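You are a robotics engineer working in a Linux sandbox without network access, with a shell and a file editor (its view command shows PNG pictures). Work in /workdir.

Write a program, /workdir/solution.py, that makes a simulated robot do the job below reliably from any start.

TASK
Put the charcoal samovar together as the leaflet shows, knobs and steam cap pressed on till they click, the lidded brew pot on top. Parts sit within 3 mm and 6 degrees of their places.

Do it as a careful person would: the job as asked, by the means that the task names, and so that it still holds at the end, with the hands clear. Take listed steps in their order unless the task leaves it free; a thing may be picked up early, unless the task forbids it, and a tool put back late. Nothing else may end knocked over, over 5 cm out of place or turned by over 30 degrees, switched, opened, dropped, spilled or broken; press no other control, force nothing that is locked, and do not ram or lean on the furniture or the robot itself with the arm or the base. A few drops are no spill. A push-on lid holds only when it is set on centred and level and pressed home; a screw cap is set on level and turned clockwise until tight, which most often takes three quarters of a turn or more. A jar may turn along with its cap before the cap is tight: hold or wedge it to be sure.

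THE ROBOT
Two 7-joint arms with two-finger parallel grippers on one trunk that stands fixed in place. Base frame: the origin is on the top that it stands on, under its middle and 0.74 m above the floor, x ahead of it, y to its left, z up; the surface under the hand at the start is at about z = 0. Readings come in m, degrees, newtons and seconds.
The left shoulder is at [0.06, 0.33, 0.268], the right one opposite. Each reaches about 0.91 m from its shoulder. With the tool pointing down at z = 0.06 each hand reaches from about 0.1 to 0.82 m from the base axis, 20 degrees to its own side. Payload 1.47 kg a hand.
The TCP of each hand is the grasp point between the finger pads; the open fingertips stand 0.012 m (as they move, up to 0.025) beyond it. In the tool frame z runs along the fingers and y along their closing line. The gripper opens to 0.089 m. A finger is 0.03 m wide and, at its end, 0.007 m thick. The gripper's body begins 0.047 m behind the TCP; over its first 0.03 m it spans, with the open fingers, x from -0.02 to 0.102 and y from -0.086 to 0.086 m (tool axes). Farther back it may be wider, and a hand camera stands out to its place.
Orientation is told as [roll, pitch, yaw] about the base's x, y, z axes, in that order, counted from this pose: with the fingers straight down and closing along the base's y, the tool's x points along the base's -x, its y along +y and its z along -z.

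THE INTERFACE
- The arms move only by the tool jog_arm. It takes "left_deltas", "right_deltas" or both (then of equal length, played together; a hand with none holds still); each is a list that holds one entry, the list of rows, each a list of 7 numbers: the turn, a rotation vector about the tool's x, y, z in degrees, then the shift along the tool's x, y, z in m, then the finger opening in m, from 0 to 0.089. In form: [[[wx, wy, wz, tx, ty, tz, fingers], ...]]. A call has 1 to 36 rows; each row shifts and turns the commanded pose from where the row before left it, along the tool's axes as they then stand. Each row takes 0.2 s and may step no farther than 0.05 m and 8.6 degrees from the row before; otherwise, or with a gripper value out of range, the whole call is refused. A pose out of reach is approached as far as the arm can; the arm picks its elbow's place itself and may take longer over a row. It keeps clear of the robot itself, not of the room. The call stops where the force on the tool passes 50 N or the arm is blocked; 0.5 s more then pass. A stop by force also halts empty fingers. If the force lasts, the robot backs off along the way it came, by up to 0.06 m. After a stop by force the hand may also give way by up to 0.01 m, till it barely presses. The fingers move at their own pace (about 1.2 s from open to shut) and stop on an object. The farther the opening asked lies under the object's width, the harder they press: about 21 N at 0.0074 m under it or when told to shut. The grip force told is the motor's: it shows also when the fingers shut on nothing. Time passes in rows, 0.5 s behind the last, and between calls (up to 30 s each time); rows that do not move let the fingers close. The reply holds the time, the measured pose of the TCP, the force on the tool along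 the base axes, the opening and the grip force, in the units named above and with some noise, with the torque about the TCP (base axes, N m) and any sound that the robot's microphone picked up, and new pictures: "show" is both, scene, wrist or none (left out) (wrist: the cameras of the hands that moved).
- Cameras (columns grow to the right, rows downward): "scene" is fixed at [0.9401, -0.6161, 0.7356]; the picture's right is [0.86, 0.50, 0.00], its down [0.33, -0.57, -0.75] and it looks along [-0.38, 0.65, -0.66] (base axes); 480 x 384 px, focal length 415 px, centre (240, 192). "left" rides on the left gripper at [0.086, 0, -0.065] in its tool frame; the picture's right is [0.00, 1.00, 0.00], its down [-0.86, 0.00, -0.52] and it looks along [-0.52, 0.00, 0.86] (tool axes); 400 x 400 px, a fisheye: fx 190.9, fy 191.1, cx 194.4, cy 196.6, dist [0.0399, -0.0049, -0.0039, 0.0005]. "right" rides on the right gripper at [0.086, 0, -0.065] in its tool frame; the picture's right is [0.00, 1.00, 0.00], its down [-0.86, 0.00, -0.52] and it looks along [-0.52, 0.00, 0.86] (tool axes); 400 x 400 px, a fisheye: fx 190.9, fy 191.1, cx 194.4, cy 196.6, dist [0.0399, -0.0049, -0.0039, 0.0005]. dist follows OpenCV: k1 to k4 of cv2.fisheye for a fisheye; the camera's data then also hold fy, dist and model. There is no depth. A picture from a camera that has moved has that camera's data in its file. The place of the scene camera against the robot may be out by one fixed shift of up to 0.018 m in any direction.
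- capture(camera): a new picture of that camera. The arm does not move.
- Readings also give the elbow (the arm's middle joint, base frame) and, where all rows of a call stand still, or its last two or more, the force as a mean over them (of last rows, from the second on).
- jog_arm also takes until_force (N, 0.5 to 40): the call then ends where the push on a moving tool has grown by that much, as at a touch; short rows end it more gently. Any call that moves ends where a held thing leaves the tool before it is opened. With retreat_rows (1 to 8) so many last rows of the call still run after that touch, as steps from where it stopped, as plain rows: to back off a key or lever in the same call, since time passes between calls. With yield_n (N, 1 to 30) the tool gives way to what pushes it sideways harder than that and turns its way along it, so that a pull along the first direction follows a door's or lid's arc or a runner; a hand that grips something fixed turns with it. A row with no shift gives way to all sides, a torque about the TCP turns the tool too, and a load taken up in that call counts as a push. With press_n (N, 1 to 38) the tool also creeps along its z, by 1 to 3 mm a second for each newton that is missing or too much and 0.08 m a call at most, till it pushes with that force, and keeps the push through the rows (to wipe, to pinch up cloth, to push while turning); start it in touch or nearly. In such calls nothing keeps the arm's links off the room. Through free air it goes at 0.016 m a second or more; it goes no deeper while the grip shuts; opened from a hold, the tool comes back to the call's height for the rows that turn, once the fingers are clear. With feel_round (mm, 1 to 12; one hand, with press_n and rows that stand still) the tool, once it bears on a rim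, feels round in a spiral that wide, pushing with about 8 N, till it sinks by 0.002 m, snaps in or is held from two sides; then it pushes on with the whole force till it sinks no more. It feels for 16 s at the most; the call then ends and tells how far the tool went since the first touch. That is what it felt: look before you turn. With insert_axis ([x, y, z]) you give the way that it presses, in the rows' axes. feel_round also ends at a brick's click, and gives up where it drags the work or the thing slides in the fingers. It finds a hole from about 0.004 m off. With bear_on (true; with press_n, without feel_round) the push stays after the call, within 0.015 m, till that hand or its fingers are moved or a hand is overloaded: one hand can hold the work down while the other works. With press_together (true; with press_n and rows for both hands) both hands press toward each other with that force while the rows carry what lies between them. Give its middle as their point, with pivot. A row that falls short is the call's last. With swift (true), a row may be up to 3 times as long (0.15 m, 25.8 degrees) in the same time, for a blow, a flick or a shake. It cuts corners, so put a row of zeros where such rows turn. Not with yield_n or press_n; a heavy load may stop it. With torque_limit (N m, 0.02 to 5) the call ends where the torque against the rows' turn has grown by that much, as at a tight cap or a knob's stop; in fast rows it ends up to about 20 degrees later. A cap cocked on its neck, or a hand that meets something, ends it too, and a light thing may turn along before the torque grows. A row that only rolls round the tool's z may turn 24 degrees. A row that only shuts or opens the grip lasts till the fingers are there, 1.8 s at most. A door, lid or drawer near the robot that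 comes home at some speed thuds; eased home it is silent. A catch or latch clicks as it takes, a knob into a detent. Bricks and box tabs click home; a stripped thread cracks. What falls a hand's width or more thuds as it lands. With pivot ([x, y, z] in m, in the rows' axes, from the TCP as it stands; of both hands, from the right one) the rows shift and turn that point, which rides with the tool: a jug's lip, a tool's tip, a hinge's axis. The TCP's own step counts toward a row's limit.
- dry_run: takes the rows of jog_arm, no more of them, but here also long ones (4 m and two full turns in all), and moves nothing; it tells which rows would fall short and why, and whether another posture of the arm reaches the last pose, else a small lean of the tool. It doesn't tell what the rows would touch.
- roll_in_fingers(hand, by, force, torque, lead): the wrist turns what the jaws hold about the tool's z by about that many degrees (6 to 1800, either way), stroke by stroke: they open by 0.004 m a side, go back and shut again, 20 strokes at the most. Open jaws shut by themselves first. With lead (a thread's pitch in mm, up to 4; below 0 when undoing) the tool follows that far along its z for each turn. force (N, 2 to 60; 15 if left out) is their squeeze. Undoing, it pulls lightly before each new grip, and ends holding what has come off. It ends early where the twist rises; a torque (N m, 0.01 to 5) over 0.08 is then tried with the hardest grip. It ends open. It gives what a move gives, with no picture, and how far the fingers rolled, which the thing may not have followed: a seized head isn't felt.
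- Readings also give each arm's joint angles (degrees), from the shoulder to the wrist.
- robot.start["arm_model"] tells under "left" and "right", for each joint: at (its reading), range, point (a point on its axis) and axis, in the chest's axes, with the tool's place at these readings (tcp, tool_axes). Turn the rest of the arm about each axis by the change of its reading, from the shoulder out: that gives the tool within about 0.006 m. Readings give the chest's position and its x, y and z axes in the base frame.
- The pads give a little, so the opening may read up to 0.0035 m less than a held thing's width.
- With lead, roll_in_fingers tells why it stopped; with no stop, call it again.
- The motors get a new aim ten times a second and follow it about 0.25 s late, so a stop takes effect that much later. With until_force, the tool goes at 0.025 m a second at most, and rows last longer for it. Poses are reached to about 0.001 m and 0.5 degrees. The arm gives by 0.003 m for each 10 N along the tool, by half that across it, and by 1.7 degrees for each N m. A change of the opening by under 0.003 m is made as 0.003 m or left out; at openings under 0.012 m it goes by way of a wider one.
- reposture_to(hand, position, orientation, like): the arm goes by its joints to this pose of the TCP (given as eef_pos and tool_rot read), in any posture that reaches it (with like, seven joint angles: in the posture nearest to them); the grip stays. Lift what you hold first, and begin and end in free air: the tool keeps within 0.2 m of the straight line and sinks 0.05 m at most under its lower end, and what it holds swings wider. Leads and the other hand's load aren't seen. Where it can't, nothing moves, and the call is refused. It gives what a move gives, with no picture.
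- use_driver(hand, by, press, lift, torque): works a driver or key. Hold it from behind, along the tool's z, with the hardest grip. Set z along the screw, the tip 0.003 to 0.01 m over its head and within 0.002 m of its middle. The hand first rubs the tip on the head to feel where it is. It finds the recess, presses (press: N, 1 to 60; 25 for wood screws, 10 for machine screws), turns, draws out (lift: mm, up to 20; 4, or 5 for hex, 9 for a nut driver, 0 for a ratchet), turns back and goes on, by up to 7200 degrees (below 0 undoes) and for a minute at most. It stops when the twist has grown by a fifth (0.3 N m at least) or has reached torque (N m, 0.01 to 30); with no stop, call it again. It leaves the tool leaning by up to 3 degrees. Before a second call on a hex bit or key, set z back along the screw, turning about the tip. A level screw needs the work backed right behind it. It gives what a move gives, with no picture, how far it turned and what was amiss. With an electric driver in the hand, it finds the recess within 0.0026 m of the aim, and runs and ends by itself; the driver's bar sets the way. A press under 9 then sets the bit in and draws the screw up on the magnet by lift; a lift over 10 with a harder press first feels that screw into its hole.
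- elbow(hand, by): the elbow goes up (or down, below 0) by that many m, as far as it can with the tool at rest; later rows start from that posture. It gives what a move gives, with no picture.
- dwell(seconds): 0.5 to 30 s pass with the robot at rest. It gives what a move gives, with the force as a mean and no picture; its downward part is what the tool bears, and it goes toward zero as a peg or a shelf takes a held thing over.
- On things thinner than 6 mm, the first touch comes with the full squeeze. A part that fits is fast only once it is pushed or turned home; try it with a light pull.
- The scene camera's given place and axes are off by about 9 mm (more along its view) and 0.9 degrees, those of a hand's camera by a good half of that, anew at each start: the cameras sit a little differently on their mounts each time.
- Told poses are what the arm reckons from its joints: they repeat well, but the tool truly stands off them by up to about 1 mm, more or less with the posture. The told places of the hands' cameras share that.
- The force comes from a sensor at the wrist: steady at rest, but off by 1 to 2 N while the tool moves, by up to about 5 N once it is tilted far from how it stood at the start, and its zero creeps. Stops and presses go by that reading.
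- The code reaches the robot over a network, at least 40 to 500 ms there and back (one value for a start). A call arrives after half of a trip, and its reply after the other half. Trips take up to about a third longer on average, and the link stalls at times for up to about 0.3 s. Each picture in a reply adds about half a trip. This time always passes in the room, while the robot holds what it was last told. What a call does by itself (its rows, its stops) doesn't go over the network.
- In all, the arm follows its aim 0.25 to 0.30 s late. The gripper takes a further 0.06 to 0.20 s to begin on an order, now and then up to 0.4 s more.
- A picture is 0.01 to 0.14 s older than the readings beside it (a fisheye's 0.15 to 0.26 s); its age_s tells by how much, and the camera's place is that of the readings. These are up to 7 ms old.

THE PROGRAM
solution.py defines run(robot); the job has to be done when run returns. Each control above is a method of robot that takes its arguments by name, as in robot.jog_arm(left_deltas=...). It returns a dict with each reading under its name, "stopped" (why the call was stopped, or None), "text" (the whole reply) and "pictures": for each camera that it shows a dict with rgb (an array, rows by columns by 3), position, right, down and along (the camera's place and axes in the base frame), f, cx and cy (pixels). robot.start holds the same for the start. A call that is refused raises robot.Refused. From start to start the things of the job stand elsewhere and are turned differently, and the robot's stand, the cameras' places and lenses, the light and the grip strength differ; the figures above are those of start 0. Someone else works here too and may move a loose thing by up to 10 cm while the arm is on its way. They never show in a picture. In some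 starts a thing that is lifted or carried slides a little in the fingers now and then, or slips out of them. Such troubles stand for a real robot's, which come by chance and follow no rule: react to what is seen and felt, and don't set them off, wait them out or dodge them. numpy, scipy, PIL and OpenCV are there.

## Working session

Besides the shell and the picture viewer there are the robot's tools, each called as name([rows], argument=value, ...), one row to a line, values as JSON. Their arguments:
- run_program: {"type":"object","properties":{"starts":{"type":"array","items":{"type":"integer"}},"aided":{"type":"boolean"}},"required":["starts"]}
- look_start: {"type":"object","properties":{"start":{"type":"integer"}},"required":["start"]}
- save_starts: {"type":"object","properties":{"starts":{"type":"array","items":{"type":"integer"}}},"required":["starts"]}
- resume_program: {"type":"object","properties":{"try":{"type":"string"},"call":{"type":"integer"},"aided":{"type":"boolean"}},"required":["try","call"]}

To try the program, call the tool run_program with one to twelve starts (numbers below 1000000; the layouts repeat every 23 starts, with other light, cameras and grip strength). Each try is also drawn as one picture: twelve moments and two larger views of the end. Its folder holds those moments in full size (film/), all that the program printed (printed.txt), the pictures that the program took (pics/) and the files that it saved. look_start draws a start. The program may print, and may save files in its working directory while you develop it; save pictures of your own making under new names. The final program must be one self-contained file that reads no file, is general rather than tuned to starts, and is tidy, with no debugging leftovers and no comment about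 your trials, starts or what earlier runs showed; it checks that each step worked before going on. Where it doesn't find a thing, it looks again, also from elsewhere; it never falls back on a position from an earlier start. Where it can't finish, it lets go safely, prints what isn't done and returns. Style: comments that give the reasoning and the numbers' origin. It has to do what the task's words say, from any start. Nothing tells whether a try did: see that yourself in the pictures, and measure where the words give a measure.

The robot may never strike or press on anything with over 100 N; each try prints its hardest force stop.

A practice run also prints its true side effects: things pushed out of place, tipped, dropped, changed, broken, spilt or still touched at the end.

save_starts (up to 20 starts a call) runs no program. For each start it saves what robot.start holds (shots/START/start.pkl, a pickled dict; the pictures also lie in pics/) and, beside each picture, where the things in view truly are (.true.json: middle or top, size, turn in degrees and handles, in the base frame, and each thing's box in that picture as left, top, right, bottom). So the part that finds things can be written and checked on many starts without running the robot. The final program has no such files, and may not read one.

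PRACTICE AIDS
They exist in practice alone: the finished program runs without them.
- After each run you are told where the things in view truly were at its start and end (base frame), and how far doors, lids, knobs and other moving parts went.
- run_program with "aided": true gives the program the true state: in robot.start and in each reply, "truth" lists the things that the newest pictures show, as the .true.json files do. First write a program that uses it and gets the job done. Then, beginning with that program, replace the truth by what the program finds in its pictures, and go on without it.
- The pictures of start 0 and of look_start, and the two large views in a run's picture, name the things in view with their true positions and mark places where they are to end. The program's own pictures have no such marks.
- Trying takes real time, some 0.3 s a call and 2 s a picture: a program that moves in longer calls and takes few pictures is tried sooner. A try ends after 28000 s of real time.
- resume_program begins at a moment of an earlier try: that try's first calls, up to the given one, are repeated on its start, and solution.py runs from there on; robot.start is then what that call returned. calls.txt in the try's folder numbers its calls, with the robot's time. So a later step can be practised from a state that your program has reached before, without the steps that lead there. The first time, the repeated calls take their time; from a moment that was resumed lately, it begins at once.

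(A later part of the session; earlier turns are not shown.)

View /workdir/runs/033_start95/film.png

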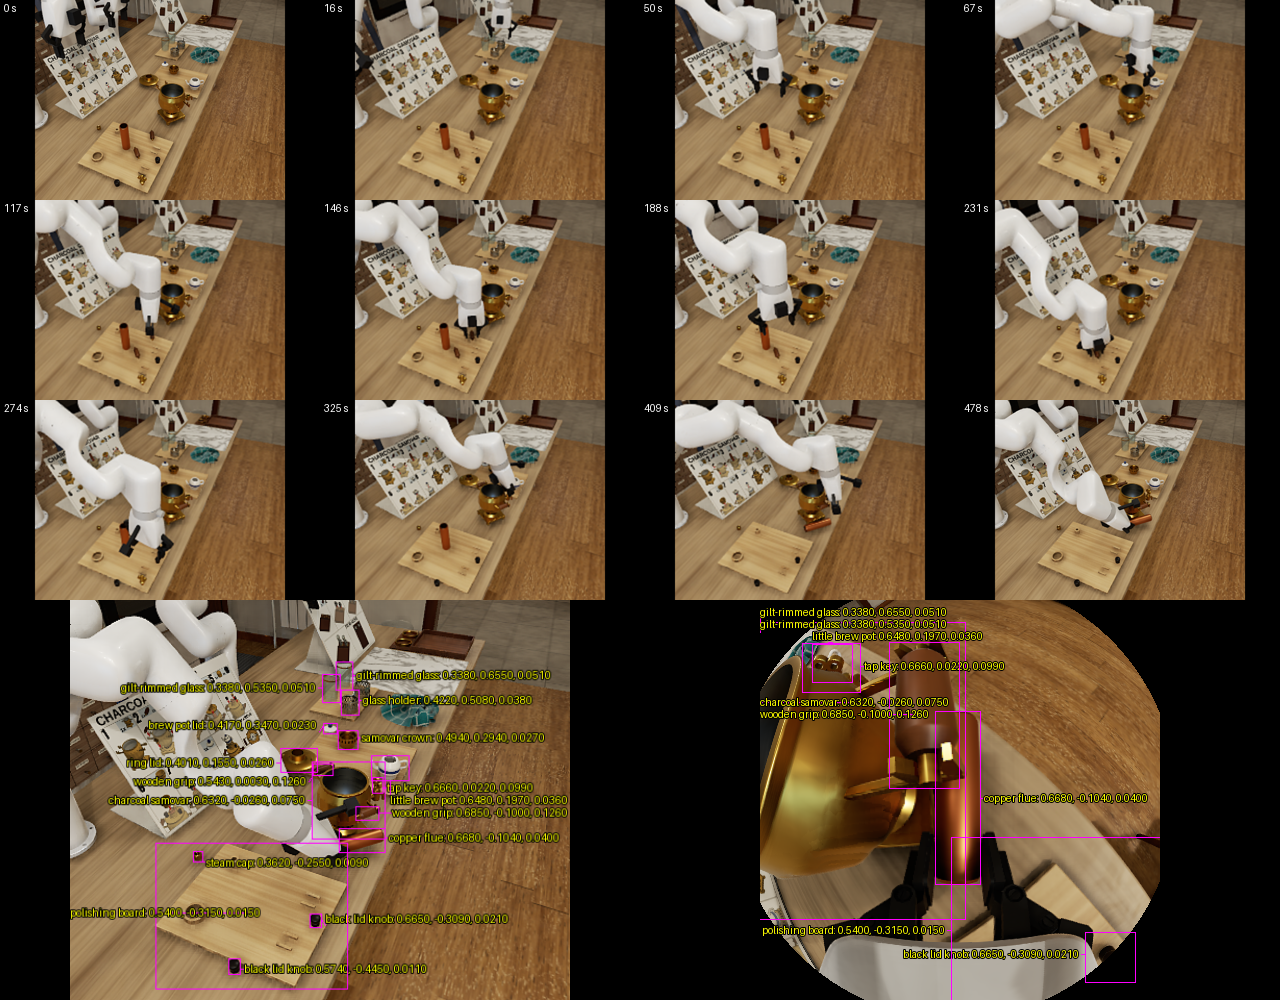

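```bash
cd /workdir; cat tmp/pt.py; cat tmp/nf.py; sed -n '/^def plan_route/,$p' src/60_plan.py; grep -n "plan_route" -r src tmp/harness.py
```

```text
"""offline planner test"""
from dd import *
import time,json,types
class FakeLink:
    def __init__(s,st): s.reading=pickle.load(open(f'shots/{st}/start.pkl','rb'))
def setpose(arm,pose,w=None):
    r=arm.link.reading; r[arm.name+'_eef_pos']=pose.p; r[arm.name+'_tool_rot']=Rotation.from_matrix(pose.R@DOWN).as_euler('xyz',degrees=True)
    q=arm.chain.solve(pose); r[arm.name+'_joint angles']=q
    if w is not None: r[arm.name+'_grip_width']=w
def drop(t,sc):
    t.pose=t.pose.shifted(-Z*(t.cloud[:,2]-sc.ground(t.cloud)).min()); 
    if not t.kind.period: t.pose=spun(t,bearing(t.pose.R[2])).pose
F=pickle.load(open('tmp/found.pkl','rb')); 
def scene_of(st,rng):
    T={}
    for c in ['scene','left','right']:
        for t in json.load(open(f'shots/{st}/pics/000_{c}.true.json'))['things']: T.setdefault(t['name'],{})[tuple(t['centre'])]=t
    T={n:list(v.values()) for n,v in T.items()}; sc=Scene(); sc.samovar=Thing(SAMOVAR,tpose(T['charcoal samovar'][0])); sc.leaflet=Thing(LEAFLET,tpose(T['samovar leaflet'][0]))
    y=sc.samovar.pose.p[1]
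    pb=tpose(T['polishing board'][0]) if 'polishing board' in T else Pose([.54,y-.28,0],turn(Z*90))
    db=tpose(T['drying board'][0]) if 'drying board' in T else Pose([.54,pb.p[1]+.55,0],turn(Z*90))
    if st in F and st not in(1,15):
        for n,p,R in F[st]:
            if n=='polishing board': pb=Pose(p,R)
            if n=='drying board': db=Pose(p,R)
    sc.boards=[Thing(BOARD,pb),Thing(BOARD,db)]; sc.fixtures=Thing(FIXTURES,pb)
    for n,L in T.items():
        k=KIND[n]
        if k in(SAMOVAR,LEAFLET,BOARD): continue
        for u in L:
            t=Thing(k,tpose(u))
            if u['tilt']>3 and k is not GRIP:
                R=turn((heading(rng.uniform(0,360)) if k is not KEY else t.pose.R[:,0]*rng.choice([-1,1]))*u['tilt'])@t.pose.R; t.pose=Pose(u['centre']-R@k.middle,R); drop(t,sc)
            else: drop(t,sc)
            sc.loose.append(t)
    return sc
def lean(R): return angle(R[:,2],-Z)
def play(st,seed=0,mod=None,sc=None):
    rng=np.random.default_rng(seed*100+st); sc=sc or scene_of(st,rng); link=FakeLink(st); out=[]; ok=True
    job=Job.__new__(Job); job.link=link; job.scene=sc; job.detours=0; arms=job.arms=[Arm(link,n) for n in('left','right')]
    for a in arms: setpose(a,a.berth)
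    if mod: mod(sc,rng)
    def go(arm,goal,op):
        try: plan_route(sc,arm,goal,op)
        except Trouble:
            out.append('NOROUTE'); pickle.dump(([(t.kind.name,t.pose) for t in sc.things()],len(sc.placed),arm.name,arm.pose,arm.width,arm.load and (arm.load.kind.name,arm.load.pose),goal,op),open(f'tmp/noroute{st}.pkl','wb'))
        setpose(arm,goal,None if arm.load else op)
    job.go=go
    for a in arms: a.look=lambda:None
    def locate(kind,near):
        part=min((p for p in sc.loose if p.kind is kind),key=lambda p:np.linalg.norm(p.middle-near))
        V=job.look_at(part.middle,.13+kind.radius,3,(58,45,72),part)
        if len(V)<3: out.append(f'V{len(V)}')
        return part
    job.locate=locate
    for step in STEPS:
        t0=time.time()
        for k in range(6):
            job.detours=k; mine=part=locate(step.kind,job.seat_of(step).p)
            part,plan,dest=job.choose(part,step)
            if not plan: out.append(f'{part.kind.name} STUCK t{angle(part.pose.axis,Z):.0f}'); ok=False; break
            how=('N>' if part is not mine else 'R>') if dest else ''; rise=(dest or onto(sc,part,job.seat_of(step))).rise
            pick=part.pose@plan.grasp.pose; put=plan.placing.pose@plan.grasp.pose; arm=plan.arm
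            out.append(f"{how}{part.kind.name[-4:]}:{arm.name[0]}{plan.cost:.1f}/{lean(pick.R):.0f}/{lean(put.R):.0f}"+(f"/t{angle(plan.placing.pose.axis,Z):.0f}" if how else '')+('E' if abs(plan.grasp.pose.R[2,1])>.9 else ''))
            job.travel(arm,pick.shifted(-HOVER*pick.axis),plan.opening); sc.loose.remove(part); arm.load=Thing(part.kind,plan.grasp.pose.inv); setpose(arm,pick.shifted(Z*LIFT),plan.grasp.width)
            job.travel(arm,put.shifted(Z*rise)); arm.load=None; setpose(arm,put.shifted(-HOVER*put.axis),plan.placing.opening)
            part.pose=plan.placing.pose; sc.loose.append(part)
            if not dest: break
            tl=angle(part.pose.axis,Z)
            if tl<30 or(tl>150 and part.kind.reversible): part.pose=turned_about_middle(part,swing(part.pose.axis,Z*np.sign(part.pose.axis[2]))).pose
            elif tl>100: part.pose=turned_about_middle(part,swing(part.pose.axis,unit(at_height(part.pose.axis,-0.12 if part.kind is CAP else 0.1)))).pose
            drop(part,sc)
        else: out.append('LOOP'); ok=False
        part=mine; part.pose=job.seat_of(step)
        if step.kind in(CAP,KNOB):
            arm,tool=plan_press(sc,arms,part); job.travel(arm,tool.shifted(Z*.02),0); out.append(f'P{lean(tool.R):.0f}')
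        else:
            V=job.look_at(part.middle,.13+part.kind.radius,2,(45,58,35),part)
        sc.loose.remove(part); sc.set_placed(sc.placed+[part])
        if time.time()-t0>12: out.append(f'[{time.time()-t0:.0f}s]')
    job.park(arms)
    print(st,'OK' if ok else 'FAIL',sc.samovar.pose.p[:2],' '.join(out),flush=True)
if __name__=='__main__':
    for st in map(int,sys.argv[1:]): play(st)
"""stress test: a part lies close to the samovar's foot"""
from st import *
def near_case(st,k,seed):
    job,part,step=case(st,k,seed); sc=job.scene; rng=np.random.default_rng(seed+1000); kind=part.kind
    tree=KDTree(np.vstack([t.cloud for t in sc.things(part)]))
    while True:
        R=rest(kind,rng); c=sc.samovar.pose.p+heading(rng.uniform(0,360))*rng.uniform(.05,.115)
        part.pose=Pose(at_height(c,.1)-R@kind.middle,R); drop(part,sc); g=sc.ground(part.cloud); loc=sc.samovar.pose.inv(part.cloud)
        if part.middle[0]<.725 and g.min()==g.max() and tree.query(part.cloud)[0].min()>.0015 and not (abs(loc[:,:2]).max(1)<.0474).any(): return job,part,step
if __name__=='__main__':
    for k,seed in ([map(int,a.split(':')) for a in sys.argv[1:]] if ':' in sys.argv[1] else product(map(int,sys.argv[1].split(',')),range(int(sys.argv[2]),int(sys.argv[3])))):
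        if 1:
            st=(seed*7+k)%23; job,part,step=near_case(st,k,seed); t0=time.time(); sc=job.scene; o=part.middle-sc.samovar.pose.p
            d=f"{k} {seed} L{st} {part.kind.name} sam x {sc.samovar.pose.p[0]:.2f} r {span(o,0)*1e3:.0f} az {bearing(o):.0f} local {(sc.samovar.pose.inv(part.middle)[:2]*1e3).round()} tilt {angle(part.pose.axis,Z):.0f}"
            ok,out=solve(job,part,step); print('OK  ' if ok else 'FAIL',d,' '.join(out),'%.0fs'%(time.time()-t0),flush=True)
def plan_route(scene, arm, goal, opening):
    """The lowest way to the goal: straight up to a first pose, by the joints to a second (given with its joint
    angles), straight down. Since anything may have been moved by 10 cm, it passes over the height of the tallest
    loose part, and over the samovar's within that much of it."""
    chain, space = arm.chain, scene.space()
    tallest = max([0.065] + [top for part in scene.loose if (top := part.cloud[:, 2].max()) < 0.14])
    hands = Hand(arm.width, arm.load), Hand(arm.width if arm.load else opening, arm.load)

    def raised(pose, hand, height):
        """Where the arm can't reach so high, or something overhangs, the pose is drawn back as well."""
        low, needed = chain.solve(pose), space.room(pose, hand, most=0.002)
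        inward, back = unit(at_height(chain.shoulder - pose.p, 0)), -at_height(pose.axis, 0)
        retreats = [0 * Z, 0.03 * inward, 0.06 * back, 0.06 * inward, 0.12 * back, 0.1 * inward]
        for aside_by in retreats + [0.06 * way for way in AROUND[::3]]:
            shift = Z * max(height - pose.p[2], 0) + aside_by
            q = chain.solve(pose.shifted(shift))
            if (q is not None and q[3] > 22 and q[5] > 8 and abs(q[6]) < 172
                    and (low is None or abs(q[6] - low[6]) < 90)
                    and space.room(pose, hand, np.linspace(0, 1, 10)[1:, None] * shift, 0.002) >= needed - 0.001):
                return pose.shifted(shift), q
        return None

    def clear(q):
        tool, hand = chain.forward(q)[0], hands[1]
        corners = tool(hand.corners)
        if scene.samovar:
            near = span(corners, scene.samovar.pose.p) < 0.2
            if (corners[:, 2] < np.where(near, scene.top, tallest) + 0.015).any():
                return False
        return (space.height(tool, hand) > 0.015 and space.room(tool, hand, most=0.02) == 0.02
                and space.link_room(chain, q)[0] > 0)

    for height in np.arange(min(arm.pose.p[2], goal.p[2]), 0.45, 0.025):
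        up, down = raised(arm.pose, hands[0], height), raised(goal, hands[1], height)
        if up and down and all(map(clear, np.linspace(up[1], down[1], int(abs(down[1] - up[1])[:6].max() / 2
                                                                          + abs(down[1] - up[1])[6] / 15) + 2))):
            return up[0], *down
    raise NoWay(f'the {arm.name} arm finds no free way')
src/60_plan.py:291:def plan_route(scene, arm, goal, opening):
src/70_job.py:48:        up, down, joints = plan_route(self.scene, arm, goal, opening)
```

```bash
cd /workdir && ls && wc -l src/*.py && diff -rq src tmp/src_033; cat src/60_plan.py
```

```text
__pycache__
build.sh
dev.py
dev.sh
dv.py
ex.py
mb.py
pics
py
runs
shots
sol.py
solution.py
src
start0
tmp
vis.py
   268 src/10_geometry.py
    65 src/20_hand.py
   146 src/30_things.py
   319 src/40_sight.py
   247 src/45_find.py
   209 src/50_arm.py
   143 src/55_scene.py
   328 src/60_plan.py
   480 src/70_job.py
  2205 total
# ---------------------------------------------------------------- planning grasps and views
# Costs are in one measure: 1 is about as bad as a joint at its limit or a gap that has all but closed.

HOVER = 0.045  # the open hand stops this far back from a grasp to look
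LIFT = 0.025   # a part goes straight up by this much first, which takes the key out of its holder
MOST_LEAN = 62  # at more the gripper's side meets the table

# Where a part can be pinched: the height on its axis and the width there, how far the fingertips should reach past
# that point (all mm), the directions of the closing line, and a cost. Holds by the ends are for tight places.
AROUND = [heading(azimuth) for azimuth in range(0, 360, 15)]
HOLDS = {GRIP: [(0, 18, 7, AROUND, 0), (0, 55, 7, (Z, -Z), 1.5)],
         KEY: [(38.2, 5.8, 10, (Y, -Y), 0), (38.2, 31.8, 7, (X, -X), 0.5), (38.2, 31.8, 4.5, (X, -X), 0.7),
               (18.75, 18, 6, AROUND, 1)],
         FLUE: [(107, 32, 12, AROUND, 0.2), (13, 32, 12, AROUND, 0.2), (60, 32, 12, AROUND, 0)],
         LID: [(26, 43.2, 6.5, AROUND, 0)],
         CAP: [(11, 16.8, 6, AROUND, 0), (4, 16.8, 6, AROUND, 0.2), (8.85, 17.7, 6, (Z, -Z), 1)],
         KNOB: [(16.6, 19.6, 7.5, AROUND, 0), (4, 17.2, 5, AROUND, 0.5), (10.4, 20.8, 6, (Z, -Z), 1)],
         CROWN: [(28.6, 58, 8.6, AROUND, 0), (3, 43.8, 5, AROUND, 0.5), (17, 34, 12, (Z, -Z), 1)],
         POT: [(32, 58, 12, AROUND, 0), (26, 52, 12, (Z, -Z), 1)],
         POT_LID: [(20, 13.6, 5.5, AROUND, 0), (8, 40, 6, AROUND, 0.5)]}

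Grasp = namedtuple('Grasp', 'pose width cost')  # pose: of the tool, in the part's frame
Placing = namedtuple('Placing', 'cost pose opening')  # pose: of the part
Plan = namedtuple('Plan', 'cost arm grasp opening placing')


@cache
def grasps_of(kind):
    """The holds with the hand pitched about the closing line, and with the part in the middle of the pads or near
    a corner of them, which lets a leaning hand come closer to the ground."""
    grasps = []
    for height, width, depth, lines, cost in HOLDS[kind]:
        frames = [Pose(Z * height * MM, swing(Y, line)) for line in lines]
        for pitch, side, past in product(range(0, 360, 10), (0, 5, -5, 9.5, -9.5, 12, -12), {depth, min(depth - 2, 5)}):
            R = turn(Y * pitch) @ DOWN
            tool = Pose(-R @ (side * MM, 0, tip_of(width * MM) - past * MM), R)
            grasps += [Grasp(frame @ tool, width * MM, cost + (side / 15) ** 2 + 0.05 * (depth - past))
                       for frame in frames]
    return grasps


def symmetries(kind, period=None):
    """The turns of a part about its middle that change nothing."""
    return [Pose().nudged(np.r_[0, 0, 0, flip, 0, 0], kind.middle) @ Pose(R=turn(Z * spin))
            for flip in (0, 180)[:1 + kind.reversible] for spin in range(0, 360, period or kind.period or 15)]


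def lean_cost(downward, easy=MOST_LEAN):
    lean = np.degrees(np.arccos(np.clip(downward, -1, 1)))
    return np.where(lean <= min(1.35 * easy, MOST_LEAN), (lean / easy) ** 2, np.inf)


class Destination:
    """Where a part may be put: in any of the attitudes at any of the level sites, each a pose with a cost.
    by_ends tells whether it may be held by its ends for that."""

    def __init__(self, space, attitudes, sites, easy_lean, rise, by_ends=True):
        self.space, self.easy_lean, self.rise, self.by_ends, self.known = space, easy_lean, rise, by_ends, {}
        self.attitudes, self.sites = attitudes, sorted(sites, key=lambda site: site[0])
        self.costs = np.array([cost for cost, _ in attitudes])
        self.ups = np.array([pose.R[2] for _, pose in attitudes])

    def priors(self, axes):
        """The cost of each attitude for a tool that points along these axes of the part."""
        return lean_cost(-axes @ self.ups.T, self.easy_lean) + self.costs

    def visit(self, arm, tool, width):
        """The cost of setting down with the tool at that pose, and the opening to let go with."""
        key = arm.name, width, *np.round(tool.p, 4), *np.round(tool.R.ravel(), 2)
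            # Where a corner of the pads meets the ground first, the part may fall the last few millimetres.
            fall = max(MM - self.space.height(tool, hand_at(width)), 0)
            cost, opening = fall / 0.004 if fall < 0.006 else np.inf, None
            tool = tool.shifted(Z * fall)
            for pose in (tool, tool.shifted(Z * self.rise)):
                if cost < np.inf:
                    cost += self.space.strain(arm, pose) / 2
            if cost < np.inf:
                narrowness, opening = self.space.access(tool, width, self.rise, (0.012, 0.007))
                cost += narrowness
            self.known[key] = cost, opening

    def best(self, arm, grasp, limit=np.inf, now=None):
        """The best placing under the limit for a part in that grasp, or None; near the tool's pose now, if given."""
        priors, best = self.priors(grasp.pose.axis), None
        for k in np.argsort(priors):
            for site_cost, site in self.sites:
                pose = site @ self.attitudes[k][1]
                cost, tool = priors[k] + site_cost, pose @ grasp.pose
                if cost >= limit - 0.05:
                    break
                if now:
                    cost += np.linalg.norm(turn_of(now.R.T @ tool.R)) / 40 + span(now.p, tool.p) / 0.05
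                if cost < limit:
                    more, opening = self.visit(arm, tool, grasp.width)
                    if cost + more < limit:
                        best, limit = Placing(cost + more, pose, opening), cost + more
        return best


def onto(scene, part, seat):
    """A part's seat as a destination. The part comes in from above all that is built, and the hand stays near
    upright. The key alone, which hardly stands by itself, may be brought straight from lying with a leaning hand.
    Fingers on a part's ends would land on the seat: even a grip is only 2 mm longer than its forks at each end."""
    kind = part.kind
    rise = scene.top + 0.02 - Thing(kind, seat).cloud[:, 2].min()
    return Destination(scene.space(part), [(0, Pose(R=seat.R) @ s) for s in symmetries(kind)], [(0, Pose(seat.p))],
                       MOST_LEAN if kind is KEY else 32, rise, by_ends=False)


def aside(scene, part, arms, tilts, bound_for):
    """A free spot on a board as a destination, for the part tilted in one of these ways (cost, degrees). The spot is
    within easy reach of the arm that is nearest now, and of the other if only that can go on to where it is bound."""
    kind = part.kind
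    attitudes = []
    for (cost, tilt), spin in product(tilts, symmetries(kind, 15)):
        pose = Pose(R=turn(X * tilt)) @ spin
        # A lying pot is rolled by 30 degrees, till spout or handle touch down; level, they are in the fingers' way.
        if kind is not POT or tilt < 45 or 0.4 < abs(pose.R[2, 0]) < 0.6:
            attitudes.append((cost, pose.shifted(-at_height(pose(kind.middle), pose(kind.cloud)[:, 2].min()))))
    half = np.array(BOARD_HALF) * MM - kind.high[1] - 0.025
    spots = np.vstack([board.pose(at_height(lattice(-half, half, 0.015).reshape(-1, 2), BOARD_TOP * MM))
                       for board in scene.boards])
    taken = np.vstack([thing.cloud for thing in scene.things(*scene.boards)])
    room = KDTree(taken[:, :2]).query(spots[:, :2])[0] - span(attitudes[-1][1](kind.cloud), 0).max()
    costs = np.where(room > 0.008, np.maximum(1 - room / 0.06, 0) ** 2, np.inf) + span(spots, part.middle)
    arm = min(arms, key=lambda arm: span(arm.chain.shoulder, part.middle))
    for carrier in [arm] if span(arm.chain.shoulder, bound_for) < 0.68 else arms:
        costs += np.maximum(span(spots, carrier.chain.shoulder) - 0.56, 0) / 0.05
    space, sites = scene.space(part), []
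    # A site is turned so that a hand can lean over it from the side to which the part's top is tilted.
    leaning = Pose(0.035 * Z, turn(X * 45) @ turn(Z * 90) @ DOWN)
    while len(sites) < 48 and costs.min() < np.inf:
        spot, cost = spots[costs.argmin()], costs.min()
        costs[span(spots, spot) < 0.05] = np.inf
        for yaw in (0, 30, 150, 180, 210, 330):
            site = Pose(spot, turn(Z * (bearing(spot - arm.chain.shoulder) + yaw)))
            ease = min(space.strain(arm, tool) + 2 - space.room(tool, hand_at(0.04), most=0.02) / 0.01
                       for tool in (site @ leaning, site @ leaning @ Pose(R=turn(Z * 180))))
            sites.append((cost + min(ease, 1.5), site))
    return Destination(space, attitudes, sites, MOST_LEAN, LIFT)


def resting_places(scene, arms, part, bound_for):
    """Where a part can be put to be taken anew, and whether that rights it: on its foot, or else on its side,
    tilted as it is seen to lie. A squat part may be let go over its foot at up to 0.6 of the tilt that topples it."""
    kind = part.kind
    if kind is not GRIP:
        topple = bearing((kind.middle[2], kind.cloud[kind.cloud[:, 2] < 0.2 * MM, 0].max()))
        tilts = [(1.5, 0)] if kind is KEY else [(0, 0), (0.5, 0.4 * topple), (1.5, 0.6 * topple)]
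        yield aside(scene, part, arms, tilts, bound_for), part.tipped
    if part.tipped or kind is KEY:
        lying = {KEY: 100, CAP: 97, POT: 90}.get(kind, 90 if kind.reversible else 85)
        yield aside(scene, part, arms, [(0, lying)] + [(0.5, 120)] * (kind in (KNOB, CAP)), bound_for), False


def plan_move(scene, arms, part, destination, limit=np.inf):
    """The best arm, grasp and placing to bring the part to the destination at a cost under the limit, or None."""
    space, own = scene.space(part), Space([part], scene.floor)
    grasps = [grasp for grasp in grasps_of(part.kind) if destination.by_ends or abs(grasp.pose.R[2, 1]) < 0.5]
    axes = np.array([grasp.pose.axis for grasp in grasps])
    # A part that is held far to one side of its middle would swing down in the fingers.
    levers = span(part.pose([grasp.pose(Z * tip_of(grasp.width)) for grasp in grasps]), part.middle)
    picking = (np.array([grasp.cost for grasp in grasps]) + lean_cost(-axes @ part.pose.R[2])
               + (np.maximum(levers - 0.02, 0) / 0.02) ** 2)
    priors = picking + destination.priors(axes).min(1) + (destination.sites or [(np.inf,)])[0][0]
    best = Plan(limit, *[None] * 4)
    for k in np.argsort(priors):
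        if priors[k] >= best.cost - 0.15:
            break
        grasp = grasps[k]
        tool = part.pose @ grasp.pose
        if space.height(tool, hand_at(grasp.width)) < 0.0007 or own.room(tool, hand_at(grasp.width + 0.0015)) <= 0:
            continue
        narrowness = None
        for arm in arms:
            strain = sum(space.strain(arm, pose) for pose in (tool, tool.shifted(-HOVER * tool.axis))) / 2
            if priors[k] + strain >= best.cost:
                continue
            if narrowness is None:
                narrowness, opening = space.access(tool, grasp.width, 2 * LIFT, (0.02, 0.011, 0.006))
                if opening and own.room(tool, hand_at(opening), np.linspace(0, -HOVER, 6)[:, None] * tool.axis) < MM:
                    narrowness = np.inf
            cost = picking[k] + strain + narrowness
            if cost < best.cost and (placing := destination.best(arm, grasp, best.cost - cost)):
                best = Plan(cost + placing.cost, arm, grasp, opening, placing)
    return best if best.arm else None


def plan_shove(scene, arms, part):
    """For a part that cannot be grasped where it lies: the arm, the tool pose beside it, and the stroke with which
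    the shut fingertips push it to a place with more room and in easier reach, away from the table's far edge.
    Their flat sides push straightest; slanted or off the part's middle, they get farther under the samovar."""
    space, own, hand = scene.space(part), Space([part], scene.floor), hand_at(0)
    things, footprints = KDTree(space.points), KDTree(space.points[:, :2])
    start = at_height(part.middle, scene.ground(part.cloud).max() + 0.002)  # the fingertips keep 2 mm over the ground

    def plight(spot):
        reach = min(span(spot, arm.chain.shoulder) for arm in arms)
        return max(0.08 - footprints.query(spot[:2])[0], 0) / 0.02 + max(reach - 0.56, 0) / 0.05

    tightest, strokes = min(things.query(part.cloud)[0].min(), 0.003) - MM, []
    for way, length in product(AROUND, (0.025, 0.045, 0.07, 0.1)):
        path, end = np.linspace(0, length, 12)[:, None] * way, part.middle + length * way
        if (FIELD[0, 0] + 0.05 < end[0] < min(max(part.middle[0] + 0.01, 0.64), FAR_EDGE - 0.03)
                and things.query(part.cloud + path[:, None])[0].min() >= tightest):
            # A little chance makes each shove another, so that a part which only lies the wrong way gets rolled.
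            cost = plight(end) + 3 * (plight(end) > plight(start)) + length / 0.2 + 0.5 * np.random.rand()
            strokes.append((cost, way, length))
    options = []
    for spin, pitch, roll in product(range(0, 360, 15), range(-60, 61, 15), (0, -20, 20, -40, 40)):
        R = turn(Z * spin) @ turn(X * roll) @ turn(Y * pitch) @ DOWN
        corners = hand.corners @ R.T
        tool = Pose(start - corners[corners[:, 2] < corners[:, 2].min() + MM].mean(0), R)
        if (lean := lean_cost(-R[2, 2])) < np.inf and space.height(tool, hand, behind=-0.04) > 0.006:
            for (cost, way, length), off in product(strokes, (0, -0.005, 0.005)):
                slant = abs((spin - bearing(way) + 45) % 90 - 45)
                options.append((cost + lean + abs(roll) / 40 + slant / 30 + abs(off) / 0.005, tool, way, length, off))
    for _, tool, way, length, off in sorted(options, key=lambda option: option[0]):
        able = [arm for arm in arms if space.strain(arm, tool) < 2.5]
        # The lowest edge of the fingertips begins 15 mm behind the part.
        behind = 0.015 + ((part.middle - part.cloud) @ way).max()
        tool, stroke = tool.shifted(off * np.cross(Z, way) - behind * way), (length + 0.012) * way
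        if not able or space.room(tool, hand, [0 * X, stroke / 2, stroke], 0.003) < 0.003:
            continue
        coming = np.linspace(0, -HOVER, 5)[:, None] * tool.axis
        shifts = np.vstack([coming, np.linspace(0, 1, 12)[:, None] * stroke, stroke + coming])
        if (space.height(tool, hand) > 0 and own.room(tool, hand, coming) > 0.002
                and space.room(tool, hand, shifts) > 0.003):
            for arm in sorted(able, key=lambda arm: span(arm.chain.shoulder, part.middle)):
                if all(space.strain(arm, tool.shifted(by)) < 2.5 for by in (0 * Z, coming[-1], stroke, shifts[-1])):
                    return arm, tool, stroke
    raise Trouble(f'no hand can get at the {part.kind.name}')


def plan_press(scene, arms, part):
    """The arm and the tool pose with which the shut fingertips rest on top of a part.
    A hand that has to lean touches with the outer edge of one tip, 7 mm from the middle."""
    destination, options = onto(scene, part, part.pose), []
    for arm, lean in product(arms, range(-30, 31, 10)):
        R = turn(X * lean) @ DOWN
        contact = (0, -0.007 * np.sign(lean), tip_of(0))
        grasp = Grasp(Pose(Z * part.kind.high[2] - R @ contact, R), 0, 0)
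        if placing := destination.best(arm, grasp):
            options.append((placing.cost + 0.3 * arm.parked, arm, placing.pose @ grasp.pose))
    if not options:
        raise Trouble(f'no hand can get at the {part.kind.name} to press it')
    return min(options, key=lambda option: option[0])[1:]


def viewpoints(scene, arm, target, distance, count, elevations, subject=None):
    """Up to count tool poses from which the camera sees the target from different sides, in an order that turns
    the wrist one way. subject is the thing that is looked at."""
    space, hiders = scene.space(), scene.things(subject)
    outward = np.cross(unit(at_height(target - arm.chain.shoulder, 0)), Z)
    options = []
    for yaw, elevation, farther, lean in product(range(0, 360, 20), elevations, (1, 1.3, 1.7), (0, 15, 30)):
        direction = turn(Z * yaw) @ turn(Y * elevation) @ -X
        R = turn(outward * lean) @ turn(Z * yaw) @ DOWN
        if angle(R @ LENS.axis, -direction) < 35:
            cost = 2 * (farther - 1) + lean / 40 + abs(elevation - elevations[0]) / 40
            options.append((cost, direction, Pose(target + farther * distance * direction - R @ LENS.p, R)))

    @cache
    def cost_of(k):
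        cost, direction, tool = options[k]
        eye, hand = tool(LENS.p), hand_at(WIDE)
        if (space.height(tool, hand) < 0.015 or space.strain(arm, tool) == np.inf
                or space.room(tool, hand, most=0.015) < 0.015
                or hand.cast(LENS.p, -direction[None] @ tool.R, 0.005)[0] < np.inf):
            return np.inf
        rays = unit(target + 0.008 * SIGHTS[::20] - eye)
        hidden = np.min([np.full(len(rays), 9)] + [thing.cast(eye, rays)[0] for thing in hiders], 0)
        return cost + space.strain(arm, tool) + 3 * np.mean(hidden < np.linalg.norm(target - eye) - 0.02)

    chosen = []
    spacing = min(55, 170 / count)
    for _ in range(count):
        crowding = [sum(4 * max(1 - angle(direction, options[j][1]) / spacing, 0) ** 2 for j in chosen)
                    for _, direction, _ in options]
        best, least = None, 5
        for k in sorted(range(len(options)), key=lambda k: options[k][0] + crowding[k]):
            if options[k][0] + crowding[k] < least - 0.05 and cost_of(k) + crowding[k] < least:
                best, least = k, cost_of(k) + crowding[k]
        chosen += [] if best is None else [best]
    poses = sorted((options[k][2] for k in set(chosen)), key=lambda tool: arm.chain.solve(tool)[6])
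    return poses if arm.read('joint angles')[6] < 0 else poses[::-1]


def plan_route(scene, arm, goal, opening):
    """The lowest way to the goal: straight up to a first pose, by the joints to a second (given with its joint
    angles), straight down. Since anything may have been moved by 10 cm, it passes over the height of the tallest
    loose part, and over the samovar's within that much of it."""
    chain, space = arm.chain, scene.space()
    tallest = max([0.065] + [top for part in scene.loose if (top := part.cloud[:, 2].max()) < 0.14])
    hands = Hand(arm.width, arm.load), Hand(arm.width if arm.load else opening, arm.load)

    def raised(pose, hand, height):
        """Where the arm can't reach so high, or something overhangs, the pose is drawn back as well."""
        low, needed = chain.solve(pose), space.room(pose, hand, most=0.002)
        inward, back = unit(at_height(chain.shoulder - pose.p, 0)), -at_height(pose.axis, 0)
        retreats = [0 * Z, 0.03 * inward, 0.06 * back, 0.06 * inward, 0.12 * back, 0.1 * inward]
        for aside_by in retreats + [0.06 * way for way in AROUND[::3]]:
            shift = Z * max(height - pose.p[2], 0) + aside_by
            q = chain.solve(pose.shifted(shift))
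            if (q is not None and q[3] > 22 and q[5] > 8 and abs(q[6]) < 172
                    and (low is None or abs(q[6] - low[6]) < 90)
                    and space.room(pose, hand, np.linspace(0, 1, 10)[1:, None] * shift, 0.002) >= needed - 0.001):
                return pose.shifted(shift), q
        return None

    def clear(q):
        tool, hand = chain.forward(q)[0], hands[1]
        corners = tool(hand.corners)
        if scene.samovar:
            near = span(corners, scene.samovar.pose.p) < 0.2
            if (corners[:, 2] < np.where(near, scene.top, tallest) + 0.015).any():
                return False
        return (space.height(tool, hand) > 0.015 and space.room(tool, hand, most=0.02) == 0.02
                and space.link_room(chain, q)[0] > 0)

    for height in np.arange(min(arm.pose.p[2], goal.p[2]), 0.45, 0.025):
        up, down = raised(arm.pose, hands[0], height), raised(goal, hands[1], height)
        if up and down and all(map(clear, np.linspace(up[1], down[1], int(abs(down[1] - up[1])[:6].max() / 2
                                                                          + abs(down[1] - up[1])[6] / 15) + 2))):
            return up[0], *down
    raise NoWay(f'the {arm.name} arm finds no free way')
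```

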